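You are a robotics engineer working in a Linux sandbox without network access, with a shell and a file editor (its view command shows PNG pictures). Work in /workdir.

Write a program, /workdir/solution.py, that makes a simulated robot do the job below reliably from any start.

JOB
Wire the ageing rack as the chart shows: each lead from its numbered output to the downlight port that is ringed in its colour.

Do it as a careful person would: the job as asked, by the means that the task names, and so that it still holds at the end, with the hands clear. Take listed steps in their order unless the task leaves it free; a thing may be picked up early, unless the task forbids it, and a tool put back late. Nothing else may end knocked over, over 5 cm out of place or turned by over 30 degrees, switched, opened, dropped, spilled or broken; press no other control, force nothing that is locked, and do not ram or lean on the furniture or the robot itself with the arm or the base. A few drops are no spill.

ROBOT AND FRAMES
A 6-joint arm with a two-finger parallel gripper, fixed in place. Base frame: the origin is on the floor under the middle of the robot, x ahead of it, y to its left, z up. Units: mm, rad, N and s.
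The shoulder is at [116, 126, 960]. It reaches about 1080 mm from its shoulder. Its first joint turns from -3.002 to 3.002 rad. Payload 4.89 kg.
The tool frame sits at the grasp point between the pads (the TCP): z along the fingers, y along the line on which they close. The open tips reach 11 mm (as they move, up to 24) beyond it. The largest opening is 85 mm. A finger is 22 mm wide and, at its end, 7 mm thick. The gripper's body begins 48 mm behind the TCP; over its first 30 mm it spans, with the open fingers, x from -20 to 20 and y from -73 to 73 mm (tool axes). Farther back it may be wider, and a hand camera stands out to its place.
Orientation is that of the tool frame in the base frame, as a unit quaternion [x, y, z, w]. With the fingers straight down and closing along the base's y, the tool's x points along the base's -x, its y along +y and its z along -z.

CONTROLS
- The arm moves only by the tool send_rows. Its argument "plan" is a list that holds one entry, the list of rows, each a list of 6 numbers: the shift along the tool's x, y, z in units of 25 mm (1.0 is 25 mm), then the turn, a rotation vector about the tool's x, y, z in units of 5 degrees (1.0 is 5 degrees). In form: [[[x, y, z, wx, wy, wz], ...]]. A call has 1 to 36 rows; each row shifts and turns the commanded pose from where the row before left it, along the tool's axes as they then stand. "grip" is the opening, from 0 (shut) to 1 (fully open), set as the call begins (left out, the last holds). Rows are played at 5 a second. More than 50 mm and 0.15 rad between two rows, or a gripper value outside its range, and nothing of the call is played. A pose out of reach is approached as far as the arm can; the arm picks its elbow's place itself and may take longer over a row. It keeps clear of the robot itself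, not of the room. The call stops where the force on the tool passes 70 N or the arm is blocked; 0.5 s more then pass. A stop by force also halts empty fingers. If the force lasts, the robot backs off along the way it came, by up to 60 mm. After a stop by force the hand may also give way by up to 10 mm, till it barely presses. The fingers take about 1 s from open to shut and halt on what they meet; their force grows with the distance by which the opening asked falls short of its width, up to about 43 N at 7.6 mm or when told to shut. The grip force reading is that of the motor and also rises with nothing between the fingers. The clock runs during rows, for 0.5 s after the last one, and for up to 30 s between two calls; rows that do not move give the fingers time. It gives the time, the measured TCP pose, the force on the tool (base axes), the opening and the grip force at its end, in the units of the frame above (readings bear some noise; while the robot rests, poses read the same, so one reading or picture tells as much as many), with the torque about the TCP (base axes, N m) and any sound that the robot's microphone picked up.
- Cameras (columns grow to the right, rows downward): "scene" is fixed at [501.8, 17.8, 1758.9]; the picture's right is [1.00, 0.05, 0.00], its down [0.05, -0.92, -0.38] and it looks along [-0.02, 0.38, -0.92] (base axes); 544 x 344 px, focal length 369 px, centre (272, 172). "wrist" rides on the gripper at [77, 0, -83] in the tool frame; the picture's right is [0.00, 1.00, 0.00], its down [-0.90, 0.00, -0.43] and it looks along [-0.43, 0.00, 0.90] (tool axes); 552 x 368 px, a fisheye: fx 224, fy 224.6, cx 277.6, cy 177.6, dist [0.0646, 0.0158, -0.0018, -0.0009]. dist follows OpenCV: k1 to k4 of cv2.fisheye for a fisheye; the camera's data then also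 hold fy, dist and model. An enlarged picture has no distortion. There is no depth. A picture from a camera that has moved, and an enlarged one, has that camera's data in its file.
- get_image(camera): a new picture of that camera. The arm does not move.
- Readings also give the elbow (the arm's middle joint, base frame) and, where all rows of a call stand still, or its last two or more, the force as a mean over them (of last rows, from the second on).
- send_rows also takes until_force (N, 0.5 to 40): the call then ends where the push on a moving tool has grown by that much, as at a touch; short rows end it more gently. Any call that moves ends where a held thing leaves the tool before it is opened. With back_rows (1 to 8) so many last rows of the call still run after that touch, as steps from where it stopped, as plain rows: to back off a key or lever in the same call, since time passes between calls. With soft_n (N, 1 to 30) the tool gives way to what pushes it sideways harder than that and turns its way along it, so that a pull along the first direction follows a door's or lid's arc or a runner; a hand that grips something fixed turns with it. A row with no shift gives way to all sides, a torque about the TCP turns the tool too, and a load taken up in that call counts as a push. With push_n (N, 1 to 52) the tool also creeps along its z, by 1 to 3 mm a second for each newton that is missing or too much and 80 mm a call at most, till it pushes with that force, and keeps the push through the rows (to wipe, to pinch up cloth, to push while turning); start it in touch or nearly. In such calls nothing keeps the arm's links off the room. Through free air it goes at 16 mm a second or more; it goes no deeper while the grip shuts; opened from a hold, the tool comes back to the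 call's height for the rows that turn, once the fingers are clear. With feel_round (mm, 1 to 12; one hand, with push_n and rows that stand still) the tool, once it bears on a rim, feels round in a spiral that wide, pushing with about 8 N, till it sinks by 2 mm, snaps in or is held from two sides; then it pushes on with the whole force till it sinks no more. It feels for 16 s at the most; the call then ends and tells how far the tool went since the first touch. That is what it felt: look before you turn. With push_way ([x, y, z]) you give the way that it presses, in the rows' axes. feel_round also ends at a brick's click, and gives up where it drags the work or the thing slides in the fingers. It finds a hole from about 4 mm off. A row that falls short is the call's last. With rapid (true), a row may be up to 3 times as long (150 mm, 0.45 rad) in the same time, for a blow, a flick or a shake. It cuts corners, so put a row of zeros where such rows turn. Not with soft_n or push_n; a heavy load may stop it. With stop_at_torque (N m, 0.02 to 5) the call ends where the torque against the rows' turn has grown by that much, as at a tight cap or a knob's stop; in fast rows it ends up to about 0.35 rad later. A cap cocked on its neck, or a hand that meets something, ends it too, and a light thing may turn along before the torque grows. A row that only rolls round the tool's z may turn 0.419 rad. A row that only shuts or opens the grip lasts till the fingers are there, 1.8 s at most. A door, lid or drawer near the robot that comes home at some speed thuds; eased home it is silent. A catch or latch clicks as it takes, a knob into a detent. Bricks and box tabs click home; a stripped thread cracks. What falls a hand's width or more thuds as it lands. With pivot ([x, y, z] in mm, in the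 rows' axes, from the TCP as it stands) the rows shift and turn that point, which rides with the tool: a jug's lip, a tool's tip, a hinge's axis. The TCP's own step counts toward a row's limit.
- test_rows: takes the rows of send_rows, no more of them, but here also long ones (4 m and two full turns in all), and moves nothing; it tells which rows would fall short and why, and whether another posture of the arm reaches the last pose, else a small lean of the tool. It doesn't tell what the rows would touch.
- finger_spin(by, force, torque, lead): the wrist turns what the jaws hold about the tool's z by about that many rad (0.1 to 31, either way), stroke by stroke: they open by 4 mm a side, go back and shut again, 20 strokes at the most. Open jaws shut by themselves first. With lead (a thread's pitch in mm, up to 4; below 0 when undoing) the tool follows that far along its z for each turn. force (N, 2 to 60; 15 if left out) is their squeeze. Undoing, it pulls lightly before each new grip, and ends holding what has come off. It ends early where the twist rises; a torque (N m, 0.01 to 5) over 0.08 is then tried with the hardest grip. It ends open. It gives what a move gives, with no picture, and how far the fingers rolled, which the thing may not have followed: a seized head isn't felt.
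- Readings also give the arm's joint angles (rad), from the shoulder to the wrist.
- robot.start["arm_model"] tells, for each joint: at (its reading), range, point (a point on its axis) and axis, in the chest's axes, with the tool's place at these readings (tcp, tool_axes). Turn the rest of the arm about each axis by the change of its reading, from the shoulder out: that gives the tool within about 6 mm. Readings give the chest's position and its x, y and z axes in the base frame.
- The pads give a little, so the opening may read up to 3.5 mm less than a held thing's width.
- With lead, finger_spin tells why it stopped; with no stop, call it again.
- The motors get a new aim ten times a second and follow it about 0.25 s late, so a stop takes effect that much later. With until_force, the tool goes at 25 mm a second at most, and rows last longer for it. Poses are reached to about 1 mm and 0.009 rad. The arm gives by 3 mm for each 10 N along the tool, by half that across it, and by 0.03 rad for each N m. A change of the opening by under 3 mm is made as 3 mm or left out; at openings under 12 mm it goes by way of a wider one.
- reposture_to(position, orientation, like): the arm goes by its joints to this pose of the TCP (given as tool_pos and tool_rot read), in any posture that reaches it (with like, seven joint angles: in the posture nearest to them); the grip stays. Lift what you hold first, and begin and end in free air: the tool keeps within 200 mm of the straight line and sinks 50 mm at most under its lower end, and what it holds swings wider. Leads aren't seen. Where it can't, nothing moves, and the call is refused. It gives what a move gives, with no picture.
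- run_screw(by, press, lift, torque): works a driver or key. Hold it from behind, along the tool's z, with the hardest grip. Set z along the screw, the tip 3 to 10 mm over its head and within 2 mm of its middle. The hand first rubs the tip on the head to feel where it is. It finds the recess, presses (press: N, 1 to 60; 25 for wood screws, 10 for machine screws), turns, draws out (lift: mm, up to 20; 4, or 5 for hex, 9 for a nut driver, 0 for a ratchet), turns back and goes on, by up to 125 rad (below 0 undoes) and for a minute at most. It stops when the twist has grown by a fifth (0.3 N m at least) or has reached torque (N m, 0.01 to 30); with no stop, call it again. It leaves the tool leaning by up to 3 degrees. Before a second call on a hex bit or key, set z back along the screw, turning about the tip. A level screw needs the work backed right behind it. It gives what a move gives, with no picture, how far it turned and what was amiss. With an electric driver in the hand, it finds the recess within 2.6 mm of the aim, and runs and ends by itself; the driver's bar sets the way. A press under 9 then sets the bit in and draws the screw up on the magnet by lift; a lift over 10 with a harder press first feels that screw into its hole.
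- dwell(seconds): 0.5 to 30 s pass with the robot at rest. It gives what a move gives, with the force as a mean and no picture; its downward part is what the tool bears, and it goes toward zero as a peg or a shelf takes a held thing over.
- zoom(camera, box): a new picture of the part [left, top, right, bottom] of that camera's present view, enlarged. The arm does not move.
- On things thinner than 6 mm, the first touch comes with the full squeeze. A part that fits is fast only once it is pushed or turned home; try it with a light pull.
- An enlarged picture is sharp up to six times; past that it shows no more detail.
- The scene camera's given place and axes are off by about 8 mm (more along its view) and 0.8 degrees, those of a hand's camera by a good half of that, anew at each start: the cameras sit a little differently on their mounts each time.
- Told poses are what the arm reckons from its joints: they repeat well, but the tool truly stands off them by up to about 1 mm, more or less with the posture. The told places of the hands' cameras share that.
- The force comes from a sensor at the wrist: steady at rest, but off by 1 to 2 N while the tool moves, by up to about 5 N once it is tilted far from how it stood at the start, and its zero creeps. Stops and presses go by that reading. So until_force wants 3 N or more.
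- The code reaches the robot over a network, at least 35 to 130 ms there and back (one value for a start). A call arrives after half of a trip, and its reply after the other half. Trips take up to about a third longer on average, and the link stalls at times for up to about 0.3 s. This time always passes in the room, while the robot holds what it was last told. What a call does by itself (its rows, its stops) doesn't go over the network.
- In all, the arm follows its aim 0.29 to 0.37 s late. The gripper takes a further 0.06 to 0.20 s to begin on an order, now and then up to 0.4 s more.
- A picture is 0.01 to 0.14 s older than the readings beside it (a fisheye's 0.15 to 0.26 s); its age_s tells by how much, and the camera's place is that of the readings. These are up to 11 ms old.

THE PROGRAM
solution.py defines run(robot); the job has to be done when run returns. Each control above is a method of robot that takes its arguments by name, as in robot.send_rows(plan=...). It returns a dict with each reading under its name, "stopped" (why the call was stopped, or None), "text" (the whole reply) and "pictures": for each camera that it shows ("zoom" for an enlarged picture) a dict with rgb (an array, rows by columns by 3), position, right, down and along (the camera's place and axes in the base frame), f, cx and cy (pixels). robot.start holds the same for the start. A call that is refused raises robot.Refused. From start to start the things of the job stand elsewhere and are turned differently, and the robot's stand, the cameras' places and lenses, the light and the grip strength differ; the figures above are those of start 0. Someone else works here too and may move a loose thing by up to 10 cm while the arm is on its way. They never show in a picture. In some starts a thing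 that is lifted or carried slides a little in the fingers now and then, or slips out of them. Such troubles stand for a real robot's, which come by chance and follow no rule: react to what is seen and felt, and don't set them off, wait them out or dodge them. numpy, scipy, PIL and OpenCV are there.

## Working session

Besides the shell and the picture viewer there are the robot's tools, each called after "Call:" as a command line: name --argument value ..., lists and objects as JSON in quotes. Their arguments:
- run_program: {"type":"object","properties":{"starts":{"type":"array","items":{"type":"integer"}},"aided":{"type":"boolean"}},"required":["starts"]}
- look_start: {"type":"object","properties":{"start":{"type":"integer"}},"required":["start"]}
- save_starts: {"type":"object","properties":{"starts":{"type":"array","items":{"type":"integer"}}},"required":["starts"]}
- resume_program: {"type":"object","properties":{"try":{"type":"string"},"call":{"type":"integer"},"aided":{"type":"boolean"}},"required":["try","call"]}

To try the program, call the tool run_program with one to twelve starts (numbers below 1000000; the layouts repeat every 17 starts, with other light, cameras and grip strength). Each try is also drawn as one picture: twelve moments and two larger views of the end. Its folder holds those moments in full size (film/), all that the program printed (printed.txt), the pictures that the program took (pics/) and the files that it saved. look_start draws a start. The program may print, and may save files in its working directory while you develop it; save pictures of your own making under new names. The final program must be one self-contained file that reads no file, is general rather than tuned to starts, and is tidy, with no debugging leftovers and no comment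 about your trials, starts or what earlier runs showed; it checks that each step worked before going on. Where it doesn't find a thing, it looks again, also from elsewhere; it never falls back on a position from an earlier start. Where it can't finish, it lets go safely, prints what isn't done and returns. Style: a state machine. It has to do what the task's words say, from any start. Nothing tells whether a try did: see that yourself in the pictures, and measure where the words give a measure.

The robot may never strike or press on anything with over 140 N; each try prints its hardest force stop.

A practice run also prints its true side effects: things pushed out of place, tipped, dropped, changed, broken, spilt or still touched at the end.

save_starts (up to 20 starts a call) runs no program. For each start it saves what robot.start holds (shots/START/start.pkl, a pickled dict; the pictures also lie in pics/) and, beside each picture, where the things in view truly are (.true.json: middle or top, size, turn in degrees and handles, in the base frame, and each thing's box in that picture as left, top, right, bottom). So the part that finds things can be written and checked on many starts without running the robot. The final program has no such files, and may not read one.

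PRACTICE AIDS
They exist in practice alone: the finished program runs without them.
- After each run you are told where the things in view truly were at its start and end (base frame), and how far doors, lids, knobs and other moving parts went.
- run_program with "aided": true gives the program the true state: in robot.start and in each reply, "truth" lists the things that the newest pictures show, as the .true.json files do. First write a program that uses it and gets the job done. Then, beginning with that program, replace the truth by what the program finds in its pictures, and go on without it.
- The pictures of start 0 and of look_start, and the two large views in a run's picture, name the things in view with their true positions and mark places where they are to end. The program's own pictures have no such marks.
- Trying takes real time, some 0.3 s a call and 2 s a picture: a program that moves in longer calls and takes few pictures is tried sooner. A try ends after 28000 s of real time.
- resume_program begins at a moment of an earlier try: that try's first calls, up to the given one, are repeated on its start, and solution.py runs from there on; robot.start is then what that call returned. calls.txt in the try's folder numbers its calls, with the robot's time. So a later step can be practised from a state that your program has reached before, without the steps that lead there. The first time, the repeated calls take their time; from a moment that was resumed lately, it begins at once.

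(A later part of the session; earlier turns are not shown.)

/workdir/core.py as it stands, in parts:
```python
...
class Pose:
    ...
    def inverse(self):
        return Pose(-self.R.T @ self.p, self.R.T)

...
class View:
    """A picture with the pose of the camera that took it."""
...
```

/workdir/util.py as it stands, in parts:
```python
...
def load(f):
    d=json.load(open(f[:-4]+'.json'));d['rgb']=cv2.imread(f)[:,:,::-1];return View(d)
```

View /workdir/pics/t.png

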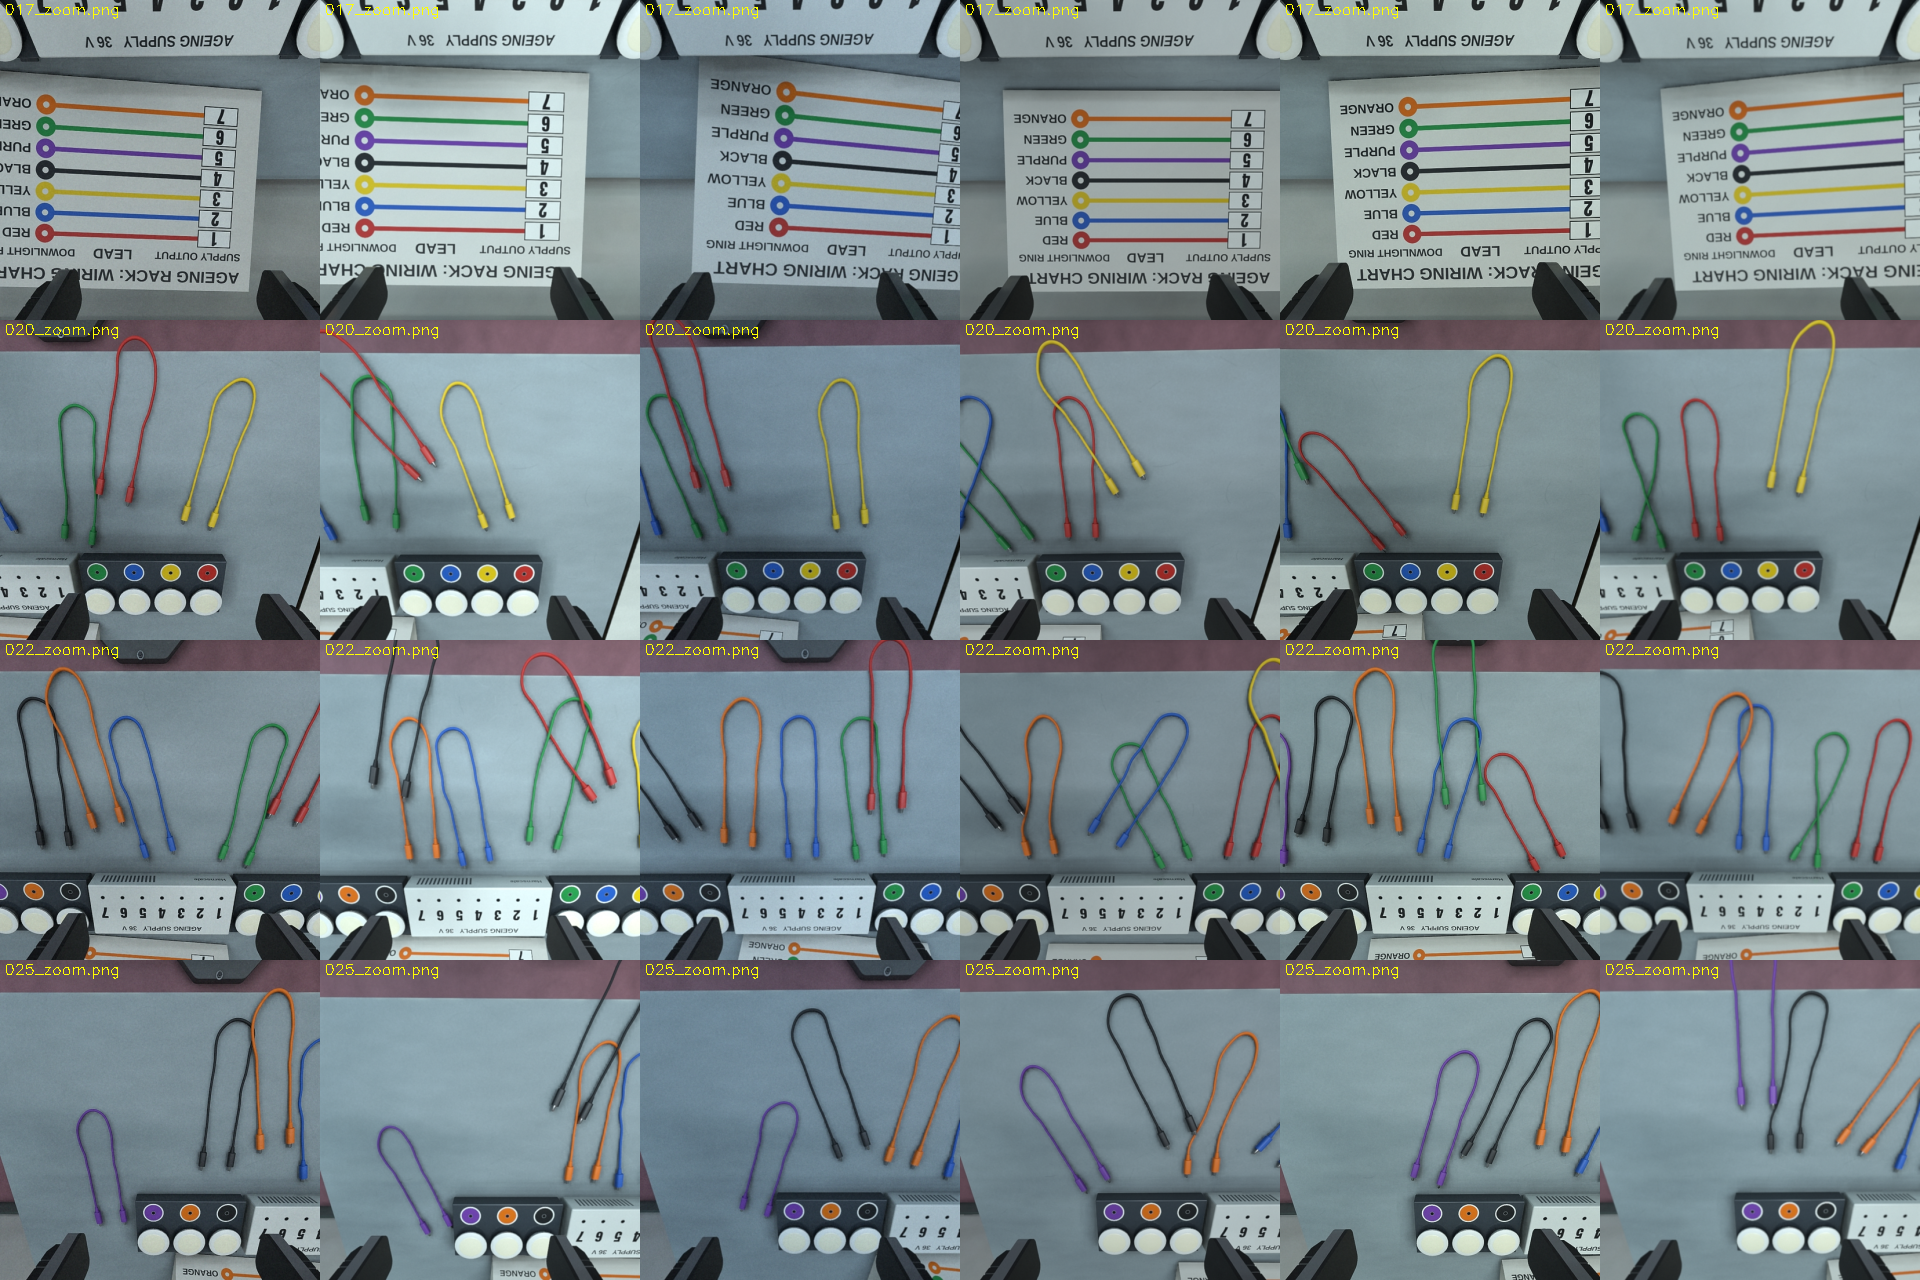

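```bash
cd /workdir && ls && cat build.py && cat src/10_base.py
```

```text
ba.py
base.py
build.py
cal0.pkl
core.py
exp1.py
m.py
pics
runs
shots
solution.py
src
start0
tile.py
util.py
import glob,sys
s=''.join(open(f).read() for f in sorted(glob.glob('/workdir/src/[0-9]*.py')))
s=s.rstrip()+'\n'
open('/workdir/core.py','w').write(s)
for f in sys.argv[1:]: s+='\n\n'+open(f).read()
open('/workdir/solution.py','w').write(s)
"""Wire the ageing rack as its chart shows.

The program finds the rack, calibrates the hand camera on the rack's sockets, reads the chart and
the ring colours, and then plugs in one lead after the other.  A plug is taken with the hand
leaning over its cord, so that the hand leans the other way when the plug stands upright.

Units are mm, rad and N.  Once the rack is found, everything is reckoned in the rack's frame: the
origin is on the bench under the middle output, x points to the back, y to the left and z up.
"""
import itertools
from dataclasses import dataclass, field

import cv2
import numpy as np
from scipy import ndimage
from scipy.optimize import least_squares
from scipy.spatial.transform import Rotation

DEG = np.pi / 180
BACK, LEFT, UP = np.eye(3)

# The rack: outputs 1 to 7 on the supply, then the downlight ports.
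SOCKETS = np.array([(0, y, 55) for y in range(108, -109, -36)]
                   + [(0, y, 35) for y in (385, 315, 245, 175, -175, -245, -315)], float)
OUTPUTS, PORTS = range(7), range(7, 14)
HOLE_RADIUS, RING_RADIUS, PRINT_HEIGHT = 3.3, 19.7, 0.4
RACK_BOXES = np.array([((-25, -132, 0), (85, 132, 55)),
                       ((-25, 140, 0), (93, 420, 35)), ((26, 143, 0), (93, 417, 52)),
                       ((-25, -350, 0), (93, -140, 35)), ((26, -347, 0), (93, -143, 52))], float)

# A plug, measured along its axis from the middle of its body.
BODY_HALF, PIN_LENGTH, PLUG_WIDTH = 13.0, 10.0, 12.0
TIP = BODY_HALF + PIN_LENGTH

HUES = {"red": 0, "orange": 24, "yellow": 50, "green": 135, "blue": 222, "purple": 272}
COLOURS = list(HUES) + ["black"]
BLACK, BARE = COLOURS.index("black"), -1


class Trouble(Exception):
    """A step did not work out; the state machine decides how to go on."""


# ---------------------------------------------------------------- geometry

def unit(v):
    return np.asarray(v, float) / np.linalg.norm(v)


def turn(vector):
    return Rotation.from_rotvec(vector).as_matrix()


def turn_between(a, b):
    """Rotation vector from attitude a to attitude b, in a's axes."""
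    return Rotation.from_matrix(a.T @ b).as_rotvec()


def wrap(angle):
    return (angle + np.pi) % (2 * np.pi) - np.pi


def level(heading):
    return np.array([np.cos(heading), np.sin(heading), 0.0])


def heading_of(v):
    return np.arctan2(v[1], v[0])


def attitude(heading, lean):
    """The hand pointing down, its camera away from the heading and its fingers leaning toward it."""
    return turn(heading * UP) @ turn(-lean * LEFT) @ np.diag([-1.0, 1.0, -1.0])


def grid(*axes):
    return np.stack(np.meshgrid(*axes, indexing="ij"), -1).astype(float)


def box_distance(points, boxes):
    """Signed distance from each point to the nearest of the boxes, given as (low, high)."""
    beyond = np.maximum(boxes[:, 0] - points[:, None], points[:, None] - boxes[:, 1])
    return (np.linalg.norm(np.maximum(beyond, 0), axis=2) + np.minimum(beyond.max(2), 0)).min(1)


@dataclass
class Pose:
    p: np.ndarray = field(default_factory=lambda: np.zeros(3))
    R: np.ndarray = field(default_factory=lambda: np.eye(3))

    def __matmul__(self, other):
        return Pose(self.p + self.R @ other.p, self.R @ other.R)

    def __call__(self, points):
        return np.asarray(points, float) @ self.R.T + self.p

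    def inverse(self):
        return Pose(-self.R.T @ self.p, self.R.T)

    def shifted(self, by):
        return Pose(self.p + by, self.R)

    @property
    def axis(self):
        return self.R[:, 2]


def small_move(numbers):
    return Pose(np.array(numbers[:3], float), turn(numbers[3:6]))


# ---------------------------------------------------------------- the arm

class Arm:
    """Moves the hand and knows which poses the arm reaches with its elbow up."""

    def __init__(self, robot):
        self.robot, self.reading = robot, robot.start
        self.frame = Pose()
        model = robot.start["arm_model"]
        point, axis = np.array(model["point"]), np.array(model["axis"])
        self.root = point[0] + robot.start["chest position"]
        self.offset = (point[5] - point[0]) @ axis[1]
        self.upper = np.linalg.norm(np.cross(point[3] - point[1], axis[1]))
        self.fore = np.linalg.norm(np.cross(point[4] - point[3], axis[1]))
        self.link = abs((point[6] - point[5]) @ axis[5])
        self.hand = (np.array(model["tcp"]) - point[5]) @ axis[6]
        self.roll_limit = model["range"][6][1] - 0.025

    @property
    def pose(self):
        rotation = Rotation.from_quat(self.reading["tool_rot"]).as_matrix()
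        return self.frame.inverse() @ Pose(np.array(self.reading["tool_pos"]), rotation)

    @property
    def force(self):
        return self.frame.R.T @ np.array(self.reading.get("mean force", self.reading["wrist_force"]))

    @property
    def width(self):
        return self.reading["width"]

    def wrist(self, position, axis):
        """The wrist's centre, the direction of its link and the normal of the arm's plane."""
        centre = position - self.hand * axis
        out = centre - self.frame.inverse()(self.root)
        swing = heading_of(out) - np.arcsin(min(1.0, self.offset / np.hypot(*out[:2])))
        side = level(swing + np.pi / 2)
        return centre, unit(np.cross(axis, side)), side

    def roll(self, pose):
        link = self.wrist(pose.p, pose.axis)[1]
        return np.arctan2(link @ pose.R[:, 1], -link @ pose.R[:, 0])

    def rolled(self, position, axis, roll):
        x = turn(roll * axis) @ -self.wrist(position, axis)[1]
        return Pose(position, np.c_[x, np.cross(axis, x), axis])

    def reaches(self, pose):
        centre, link, side = self.wrist(pose.p, pose.axis)
        span = centre - self.link * link - self.offset * side - self.frame.inverse()(self.root)
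        return (230 < np.linalg.norm(span) < self.upper + self.fore - 12
                and abs(pose.axis @ side) < 0.93 and abs(self.roll(pose)) < self.roll_limit)

    def path(self, start, goal, step):
        """Poses on the straight way to the goal; the last joint never passes its stop."""
        first, last = self.roll(start), self.roll(goal)
        count = max(1, int(np.ceil(np.linalg.norm(goal.p - start.p) / step)))
        while True:
            poses = [self.rolled(start.p + t * (goal.p - start.p),
                                 unit(start.axis + t * (goal.axis - start.axis)),
                                 first + t * (last - first)) for t in np.linspace(0, 1, count + 1)]
            most = max(np.linalg.norm(turn_between(a.R, b.R)) for a, b in zip(poses, poses[1:]))
            if most < 0.135:
                return poses[1:]
            count = int(count * most / 0.135) + 1

    def send(self, rows, opening=None, **options):
        if opening is not None:
            options["grip"] = opening / 85
        self.reading = self.robot.send_rows(plan=[np.asarray(rows, float).tolist()], **options)
        return not self.reading["stopped"]

    def move(self, *goals, step=40, rest=0, opening=None, guard=None):
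        """Go through the goals; False if a force ended the move early."""
        poses = [self.pose]
        for goal in goals:
            poses += self.path(poses[-1], goal, step)
        rows = [np.r_[a.R.T @ (b.p - a.p) / 25, turn_between(a.R, b.R) / (5 * DEG)]
                for a, b in zip(poses, poses[1:])] + [np.zeros(6)] * rest
        options = {"until_force": guard} if guard else {}
        return all(self.send(rows[i:i + 36], opening if i == 0 else None, **options)
                   for i in range(0, len(rows), 36))

    def nudge(self, shift, step=3, rest=0, **options):
        """Shift the commanded pose, which under load is not the measured one."""
        count = max(1, int(np.ceil(np.linalg.norm(shift) / step)))
        row = np.r_[self.pose.R.T @ shift / (25 * count), 0, 0, 0]
        return self.send([row] * count + [np.zeros(6)] * rest, **options)

    def grip(self, opening):
        self.send(np.zeros((3, 6)), opening)
```

```bash
cd /workdir && cat src/20_camera.py src/30_rack.py exp1.py util.py tile.py
```

```text
# ---------------------------------------------------------------- cameras

class View:
    """A picture with the pose of the camera that took it."""

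    def __init__(self, picture):
        self.lens, self.rgb = picture, np.ascontiguousarray(picture["rgb"])
        axes = np.c_[picture["right"], picture["down"], picture["along"]]
        self.told = Pose(np.array(picture["position"], float), Rotation.from_matrix(axes).as_matrix())
        self.pose = self.told
        self.focal = np.array([picture["f"], picture.get("fy", picture["f"])])
        self.centre = np.array([picture["cx"], picture["cy"]])
        self.fisheye = picture.get("model") == "fisheye"
        self.hand, self.opening, self.labels = None, None, None

    def project(self, points):
        local = (np.asarray(points, float) - self.pose.p) @ self.pose.R
        if not self.fisheye:
            return local[..., :2] / np.maximum(local[..., 2:], 1) * self.focal + self.centre
        radius = np.maximum(np.linalg.norm(local[..., :2], axis=-1, keepdims=True), 1e-9)
        angle = np.arctan2(radius, local[..., 2:])
        bent = angle * (1 + sum(k * angle ** (2 * i + 2) for i, k in enumerate(self.lens["dist"])))
        return local[..., :2] * bent / radius * self.focal + self.centre

    def rays(self, pixels):
        flat = (np.atleast_2d(pixels) - self.centre) / self.focal
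        if self.fisheye:
            flat = cv2.fisheye.undistortPoints(flat[None], np.eye(3), np.array(self.lens["dist"]))[0]
        return np.c_[flat, np.ones(len(flat))] @ self.pose.R.T

    def on_level(self, pixels, height):
        rays = self.rays(pixels)
        return self.pose.p + rays * (height - self.pose.p[2]) / rays[:, 2:]

    def scale(self, point):
        """Pixels to the millimetre at a point."""
        return self.focal[0] / ((point - self.pose.p) @ self.pose.axis)

    def shows(self, points, margin=0):
        pixels = self.project(points)
        size = np.array(self.rgb.shape[1::-1])
        return ((pixels >= margin) & (pixels <= size - 1 - margin)).all(-1)

    def sample(self, image, points, outside=0):
        """The values of an image of this view at the points."""
        pixels = np.clip(np.rint(self.project(points)), 0, np.array(image.shape[1::-1]) - 1).astype(int)
        values = image[pixels[..., 1], pixels[..., 0]]
        values[~self.shows(points)] = outside
        return values

    def warp(self, image, points):
        """An image of this view laid out over a two-dimensional grid of points."""
        return cv2.remap(image, self.project(points).astype(np.float32), None, cv2.INTER_LINEAR)


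class Eye:
    """The hand camera."""

    def __init__(self, robot, arm):
        self.robot, self.arm = robot, arm
        self.wide = View(robot.start["pictures"]["wrist"])
        self.mounts = [arm.pose.inverse() @ self.wide.told]
        self.mount = self.mounts[0]
        self.error = Pose()
        self.white = np.ones(3)

    def place(self, view):
        """Work out where camera and hand stood, by the present calibration."""
        told = self.arm.frame.inverse() @ view.told
        view.pose, view.hand = told @ self.error, told @ self.mount.inverse()
        return view

    def _take(self, picture):
        view = View(picture)
        view.opening = self.arm.width
        self.mounts.append((self.arm.frame @ self.arm.pose).inverse() @ view.told)
        self.mount = Pose(np.mean([m.p for m in self.mounts], 0),
                          Rotation.from_matrix([m.R for m in self.mounts]).mean().as_matrix())
        return self.place(view)

    def whole(self):
        return self._take(self.robot.get_image(camera="wrist")["pictures"]["wrist"])

    def part(self, box):
        reply = self.robot.zoom(camera="wrist", box=[int(round(b)) for b in box])
        return self._take(reply["pictures"]["zoom"])

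    def around(self, point, radius):
        """An enlarged picture of what lies within the radius of a point."""
        self.wide.pose = self.arm.pose @ self.mount @ self.error
        half = np.clip(self.wide.focal[0] * np.arctan2(radius, np.linalg.norm(point - self.wide.pose.p)),
                       40, 150)
        middle = np.clip(self.wide.project(point), half, np.array(self.wide.rgb.shape[1::-1]) - half)
        return self.part(np.r_[middle - half, middle + half])

    def hand_for(self, camera, heading=0.0, lean=0.0):
        """The hand's pose that has the camera at a place, or as near to it as the arm reaches."""
        rotation = attitude(heading, lean)
        pose = Pose(camera - rotation @ (self.mount @ self.error).p, rotation)
        out = (pose.p - self.arm.frame.inverse()(self.arm.root)) * (1, 1, 0)
        toward_reach = unit(out) * (-10 if np.linalg.norm(out) > 500 else 10)
        for _ in range(40):
            if self.arm.reaches(pose):
                return pose
            pose = pose.shifted(toward_reach)
        raise Trouble("the arm does not reach a place to look from")

    def go(self, camera, heading=0.0, lean=0.0, opening=None):
        pose = self.hand_for(np.asarray(camera, float), heading, lean)
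        if not self.arm.move(pose, rest=2, opening=opening):
            raise Trouble("the arm was stopped on its way to look")


def hue_classes(rgb, white, saturation=0.42, chroma=16):
    """The index in COLOURS of each strongly coloured pixel, else BARE."""
    balanced = (rgb / white).astype(np.float32)
    hue, share, value = np.moveaxis(cv2.cvtColor(balanced, cv2.COLOR_RGB2HSV), -1, 0)
    off = np.abs((hue[..., None] - list(HUES.values()) + 180) % 360 - 180)
    strong = (share > saturation) & (share * value > chroma) & (off.min(-1) < 24)
    return np.where(strong, off.argmin(-1), BARE).astype(np.int8)


def disc(diameter):
    size = max(1, int(round(diameter))) | 1
    return cv2.getStructuringElement(cv2.MORPH_ELLIPSE, (size, size))


def blobs(mask, least):
    """The pixels (column, row) of each connected part of a mask that has at least so many."""
    count, parts, stats, _ = cv2.connectedComponentsWithStats(mask.astype(np.uint8))
    return [np.argwhere(parts == i)[:, ::-1] for i in range(1, count) if stats[i, 4] >= least]


def spread(points):
    """The middle of a cloud, its main direction, and its deviations along and across that."""
    variance, axes = np.linalg.eigh(np.cov(points.T))
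    return points.mean(0), axes[:, -1], np.sqrt(variance[-1]), np.sqrt(max(variance[-2], 1e-9))


# ---------------------------------------------------------------- the rack

def rack_pose(numbers):
    return Pose(np.array(numbers[:3]), turn(numbers[3] * UP))


def rack_pattern():
    """Points on the rack's top, with 1 where it is white and -1 where it is dark."""
    white = [(x, y + 18, 55) for y in SOCKETS[1:7, 1] for x in (-12, 12, 54)]
    white += [(58 + x, y + side, 50) for y in SOCKETS[PORTS, 1] for x in (-14, 14) for side in (-14, 14)]
    dark = [(x, y + side, 35) for y in SOCKETS[PORTS, 1] for x in (-15, 0, 15) for side in (-28, 28)]
    return np.array(white + dark, float), np.r_[np.ones(len(white)), -np.ones(len(dark))]


def find_rack(view):
    """The rack's pose in the view's frame, from its coloured rings; None if it is not seen."""
    dull = view.rgb[view.rgb.min(2) > 0.6 * view.rgb.max(2)].mean(0)
    classes = hue_classes(view.rgb, dull / dull.mean())
    spots = []
    for colour in range(len(HUES)):
        solid = cv2.morphologyEx(ndimage.binary_fill_holes(classes == colour).astype(np.uint8),
                                 cv2.MORPH_OPEN, disc(3))
        for pixels in blobs(solid, 15):
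            middle, _, long, short = spread(pixels)
            if long < 2.2 * short and len(pixels) < 1500:
                spots.append(middle)
    if len(spots) < 3:
        return None
    spots = np.array(spots)
    rays = view.rays(spots)
    slopes = [ray / -ray[2] for ray in rays if ray[2] < -0.1]
    pattern, shade = rack_pattern()
    grey = view.rgb.mean(2)
    best, found = 0.0, None
    for a, b in itertools.combinations(slopes, 2):
        for first, second in itertools.permutations(SOCKETS[PORTS], 2):
            drop = abs(first[1] - second[1]) / max(np.linalg.norm(a - b), 1e-6)
            if not 150 < drop < 1800:
                continue
            yaw = heading_of(a - b) - heading_of(first - second)
            numbers = np.r_[view.pose.p + drop * a - turn(yaw * UP) @ first, yaw]
            pose = rack_pose(numbers)
            rings = view.project(pose(SOCKETS[PORTS]))
            gaps = np.linalg.norm(rings[:, None] - spots, axis=2)
            matched = gaps.min(1) < 0.15 * np.linalg.norm(rings[2] - rings[3])
            if matched.sum() < 3:
                continue
            seen = view.shows(pose(pattern))
            if seen.mean() < 0.6:
                continue
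            likeness = np.corrcoef(view.sample(grey, pose(pattern))[seen], shade[seen])[0, 1]
            score = likeness + 0.05 * matched.sum()
            if likeness > 0.6 and score > best:
                best, found = score, (numbers, matched, spots[gaps.argmin(1)][matched])
    if found is None:
        return None
    numbers, matched, pixels = found
    fit = least_squares(lambda x: (view.project(rack_pose(x)(SOCKETS[PORTS][matched])) - pixels).ravel(),
                        numbers, x_scale=[1, 1, 1, 0.003])
    return rack_pose(fit.x)


def find_socket(view, socket, search):
    """The pixel of a socket's middle, sought within so many mm of its place; None if hidden."""
    cell = 0.25
    reach = 7 if socket in OUTPUTS else 23
    place = SOCKETS[socket] + PRINT_HEIGHT * UP
    steps = np.arange(-reach - search, reach + search + cell / 2, cell)
    if not view.shows(place + grid([-reach, reach], [-reach, reach], [0])).all():
        return None
    patch = view.warp(view.rgb.min(2).astype(np.float32), place + grid(steps, steps, [0])[:, :, 0])
    inner = steps[np.abs(steps) <= reach]
    radius = np.linalg.norm(grid(inner, inner), axis=2)
    if socket in OUTPUTS:
        shape = np.tanh((radius - HOLE_RADIUS) / 0.5)
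    else:
        shape = np.tanh((1.3 - np.abs(radius - RING_RADIUS + 1.3)) / 0.5)
    likeness = cv2.matchTemplate(patch, shape.astype(np.float32), cv2.TM_CCOEFF_NORMED)
    i, j = np.unravel_index(likeness.argmax(), likeness.shape)
    if likeness[i, j] < 0.8 or min(i, j) == 0 or max(i, j) == len(likeness) - 1:
        return None
    peak = [k + (a - c) / (2 * (a - 2 * b + c))
            for k, (a, b, c) in ((i, likeness[i - 1:i + 2, j]), (j, likeness[i, j - 1:j + 2]))]
    return view.project(place + np.r_[np.array(peak) * cell - search, 0])


def calibrate(eye, views, search):
    """Fit the rack's pose and the camera's error to the sockets in the views; gives the misfit in pixels."""
    sightings = [(view, socket, find_socket(eye.place(view), socket, search))
                 for view in views for socket in range(len(SOCKETS))]
    sightings = [s for s in sightings if s[2] is not None]
    if len(sightings) < 3 * len(views):
        raise Trouble("too few sockets were seen")

    def misfit(numbers):
        eye.error, eye.arm.frame = small_move(numbers), rack_pose(numbers[6:])
        for view in views:
            eye.place(view)
        gaps = [view.project(SOCKETS[socket] + PRINT_HEIGHT * UP) - pixel for view, socket, pixel in sightings]
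        return np.r_[np.ravel(gaps), numbers[:3] / 20, numbers[3:6] / 0.03]

    frame = eye.arm.frame
    numbers = np.r_[np.zeros(6), frame.p, heading_of(frame.R[:, 0])]
    for loss in ("soft_l1", "cauchy"):
        numbers = least_squares(misfit, numbers, loss=loss, x_scale="jac").x
    return np.percentile(np.abs(misfit(numbers)[:-6]), 80)


def ring_colours(views, white):
    """For each colour, the port that is ringed in it."""
    circle = np.array([r * level(a) for r in (8, 11, 14) for a in np.arange(0, 2 * np.pi, 0.3)])
    ports = {}
    for port in PORTS:
        shades = [np.median(view.sample(view.rgb, SOCKETS[port] + circle), 0)
                  for view in views if find_socket(view, port, 3) is not None]
        if shades:
            colour = hue_classes(np.median(shades, 0)[None, None], white, chroma=25)[0, 0]
            ports[BLACK if colour == BARE else int(colour)] = port
    if len(ports) != len(PORTS):
        raise Trouble("not every ring's colour was made out")
    return ports


def run(robot):
    import pickle,time
    t0=time.time()
    arm=Arm(robot);eye=Eye(robot,arm)
    arm.frame=find_rack(View(robot.start['pictures']['scene']))
    print(arm.frame.p)
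    eye.go((-70,0,400))
    w=eye.whole()
    arm.frame=arm.frame@find_rack(w)
    print(arm.frame.p)
    views=[]
    for cam,head,lean,tgt,rad in [((-70,250,290),10,0,280,135),((-30,70,220),-70,0,0,125),((-110,0,200),0,25,0,125),((-30,-70,220),70,0,0,125),((-70,-230,270),-10,0,-245,110)]:
        eye.go(cam,head*DEG,lean*DEG);views.append(eye.around(np.array([-20,tgt,45]),rad));print(arm.reading['joint angles'],arm.roll(arm.pose))
    print(calibrate(eye,views,16),calibrate(eye,views,3),arm.frame.p,heading_of(arm.frame.R[:,0])/DEG,eye.error.p,turn_between(np.eye(3),eye.error.R)/DEG)
    print([[s for s in range(14) if find_socket(v,s,3) is not None] for v in views])
    white=np.median(views[2].sample(views[2].rgb,grid([-14,12],range(-120,121,4),[55]).reshape(-1,3)),0);print(white);eye.white=white/white.mean()
    print(ring_colours(views,eye.white))
    eye.go((-60,0,340),0,38*DEG);views.append(eye.around(np.array([230,0,110]),220))
    for y in (300,0,-300):
        eye.go((-210,y,400),opening=85);views.append(eye.part([150,20,405,220]))
    pickle.dump(([v.lens for v in [w]+views],arm.frame.__dict__,eye.error.__dict__,eye.mount.__dict__,eye.white),open('log.pkl','wb'))
    print(time.time()-t0)
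import json,cv2,numpy as np,pickle,glob
from core import *
from tile import tile
np.set_printoptions(precision=2,suppress=True,linewidth=200,legacy='1.25')
def load(f):
    d=json.load(open(f[:-4]+'.json'));d['rgb']=cv2.imread(f)[:,:,::-1];return View(d)
import sys,cv2,numpy as np
def tile(ims,out,cols=3,w=552,names=None):
    o=[]
    for k,i in enumerate(ims):
        i=cv2.resize(i,(w,int(i.shape[0]*w/i.shape[1])),interpolation=cv2.INTER_CUBIC if w>i.shape[1] else cv2.INTER_AREA)
        if names: cv2.putText(i,names[k],(4,14),0,0.5,(0,255,255),1)
        o.append(i)
    rows=[]
    for k in range(0,len(o),cols):
        r=o[k:k+cols];h=max(i.shape[0] for i in r)
        r=[np.pad(i,((0,h-i.shape[0]),(0,0),(0,0))) for i in r]
        while len(r)<cols: r.append(r[0]*0)
        rows.append(np.hstack(r))
    cv2.imwrite(out,np.vstack(rows))
if __name__=='__main__':
    fs=sys.argv[3:]
    tile([cv2.imread(f) for f in fs],'/workdir/pics/t.png',int(sys.argv[1]),int(sys.argv[2]),[f.split('/')[-1] for f in fs])
```

View /workdir/start0/pics/000_scene.png

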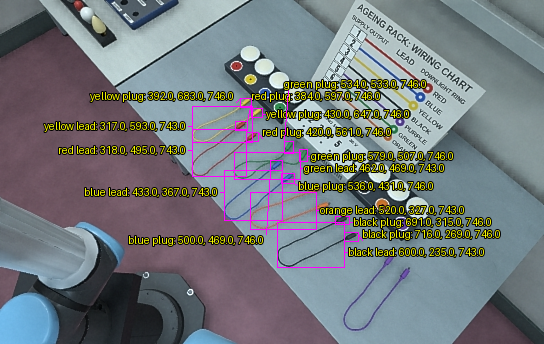

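```bash
cd /workdir && ls runs runs/007_start1 runs/007_start1/pics; nproc; python tile.py 3 640 runs/007_start{1,4,5}/pics/*{08,09,10}_zoom.png; python -c "
import cv2
print(cv2.imread('pics/t.png').shape)"
```

```text
runs:
002_start0
003_start0
004_start0
005_start14
006_start1
006_start10
006_start16
006_start3
006_start4
006_start5
006_start8
006_start9
007_start1
007_start10
007_start16
007_start4
007_start5
007_start8

runs/007_start1:
calls.txt
film
film.png
log.pkl
pics
printed.txt
solution.py

runs/007_start1/pics:
000_scene.json
000_scene.png
000_wrist.json
000_wrist.png
002_wrist.json
002_wrist.png
005_zoom.json
005_zoom.png
007_zoom.json
007_zoom.png
010_zoom.json
010_zoom.png
012_zoom.json
012_zoom.png
015_zoom.json
015_zoom.png
017_zoom.json
017_zoom.png
020_zoom.json
020_zoom.png
022_zoom.json
022_zoom.png
025_zoom.json
025_zoom.png
2
(1280, 1920, 3)[ WARN:0@0.006] global loadsave.cpp:275 findDecoder imread_('runs/007_start1/pics/*08_zoom.png'): can't open/read file: check file path/integrity
[ WARN:0@0.006] global loadsave.cpp:275 findDecoder imread_('runs/007_start1/pics/*09_zoom.png'): can't open/read file: check file path/integrity
[ WARN:0@0.014] global loadsave.cpp:275 findDecoder imread_('runs/007_start4/pics/*08_zoom.png'): can't open/read file: check file path/integrity
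[ WARN:0@0.014] global loadsave.cpp:275 findDecoder imread_('runs/007_start4/pics/*09_zoom.png'): can't open/read file: check file path/integrity
[ WARN:0@0.020] global loadsave.cpp:275 findDecoder imread_('runs/007_start5/pics/*08_zoom.png'): can't open/read file: check file path/integrity
[ WARN:0@0.020] global loadsave.cpp:275 findDecoder imread_('runs/007_start5/pics/*09_zoom.png'): can't open/read file: check file path/integrity
Traceback (most recent call last):
  File "/workdir/tile.py", line 17, in <module>
    tile([cv2.imread(f) for f in fs],'/workdir/pics/t.png',int(sys.argv[1]),int(sys.argv[2]),[f.split('/')[-1] for f in fs])
    ~~~~^^^^^^^^^^^^^^^^^^^^^^^^^^^^^^^^^^^^^^^^^^^^^^^^^^^^^^^^^^^^^^^^^^^^^^^^^^^^^^^^^^^^^^^^^^^^^^^^^^^^^^^^^^^^^^^^^^^^
  File "/workdir/tile.py", line 5, in tile
    i=cv2.resize(i,(w,int(i.shape[0]*w/i.shape[1])),interpolation=cv2.INTER_CUBIC if w>i.shape[1] else cv2.INTER_AREA)
                          ^^^^^^^
AttributeError: 'NoneType' object has no attribute 'shape'
```

```bash
cd /workdir && python tile.py 3 640 runs/007_start{1,4,5}/pics/0{20,22,25}_zoom.png; python -c "
import cv2
print(cv2.imread('runs/007_start1/pics/020_zoom.png').shape)"; free -g
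```

```text
(552, 552, 3)
               total        used        free      shared  buff/cache   available
Mem:               3           0           3           0           0           3
Swap:              0           0           0
```

View /workdir/pics/t.png

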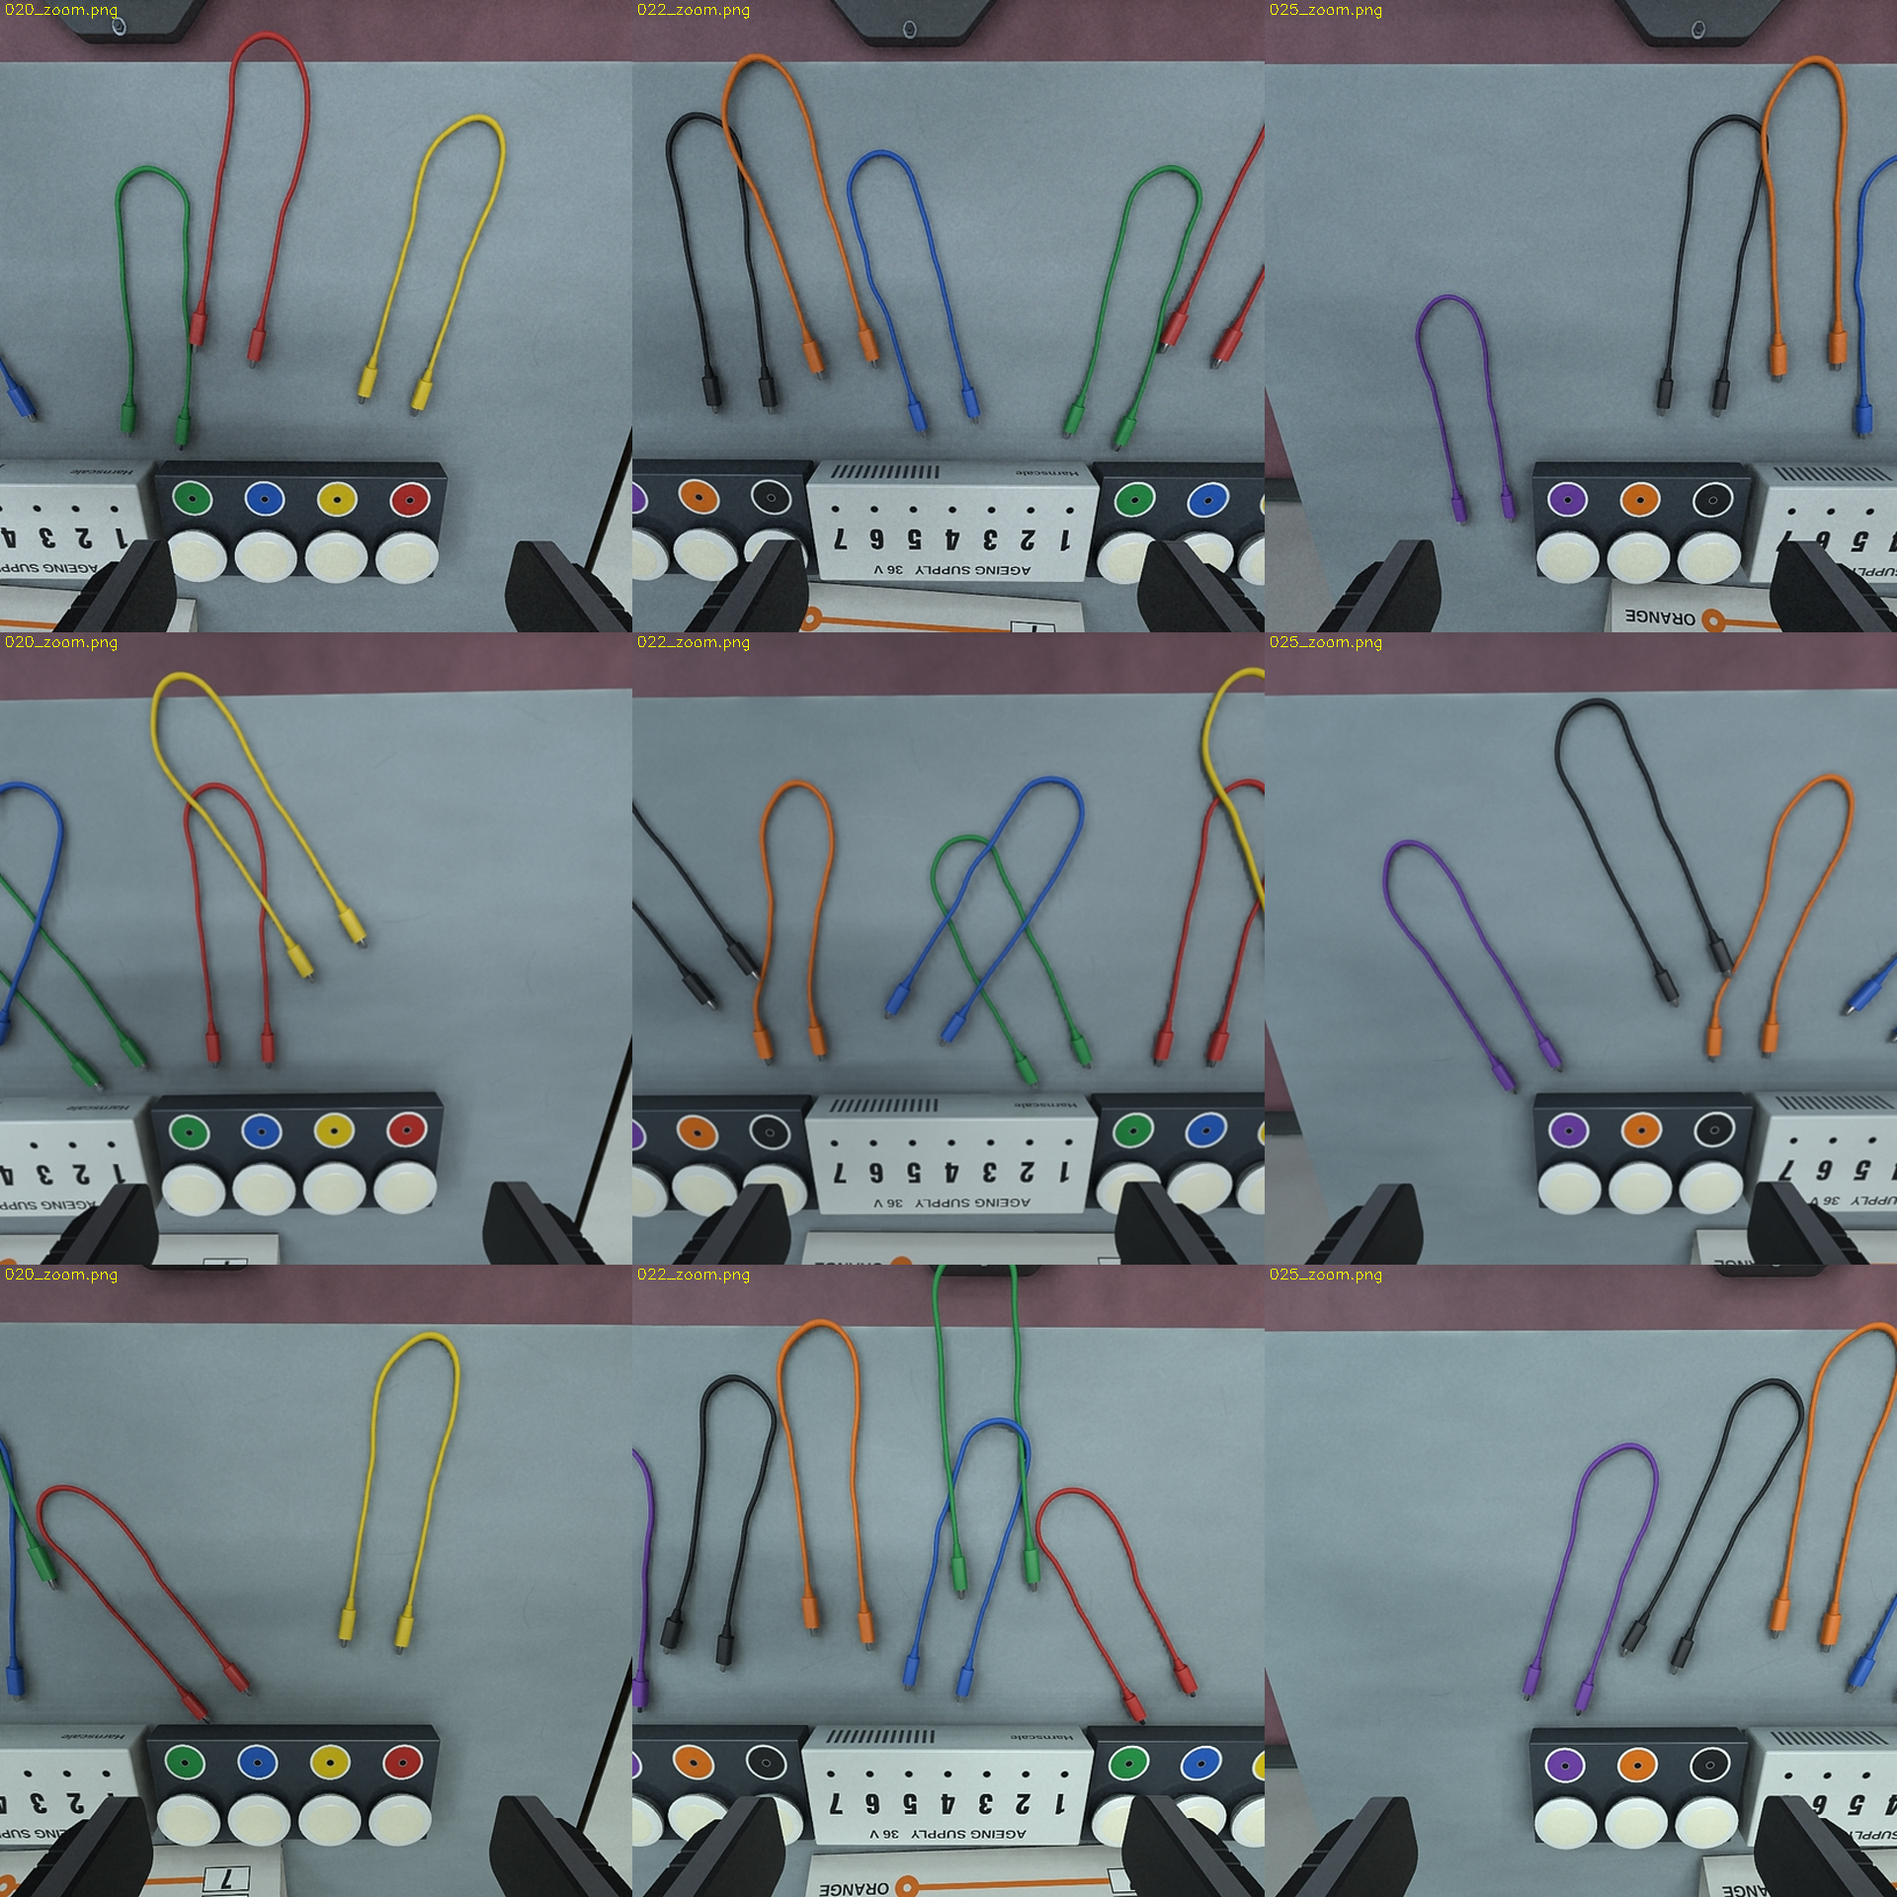

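```bash
cd /workdir && python tile.py 3 420 runs/007_start{1,4,5,8,10,16}/pics/017_zoom.png
cat >> util.py <<'EOF'
def relog(folder):
    pics,frame,error,mount,white=pickle.load(open(folder+'/log.pkl','rb'))
    frame,error,mount=Pose(**frame),Pose(**error),Pose(**mount)
    vs=[]
    for p in pics:
        v=View(p);t=frame.inverse()@v.told;v.pose=t@error;v.hand=t@mount.inverse();v.opening=85;vs.append(v)
    return vs,frame,white
EOF
```

```text
(no output)
```

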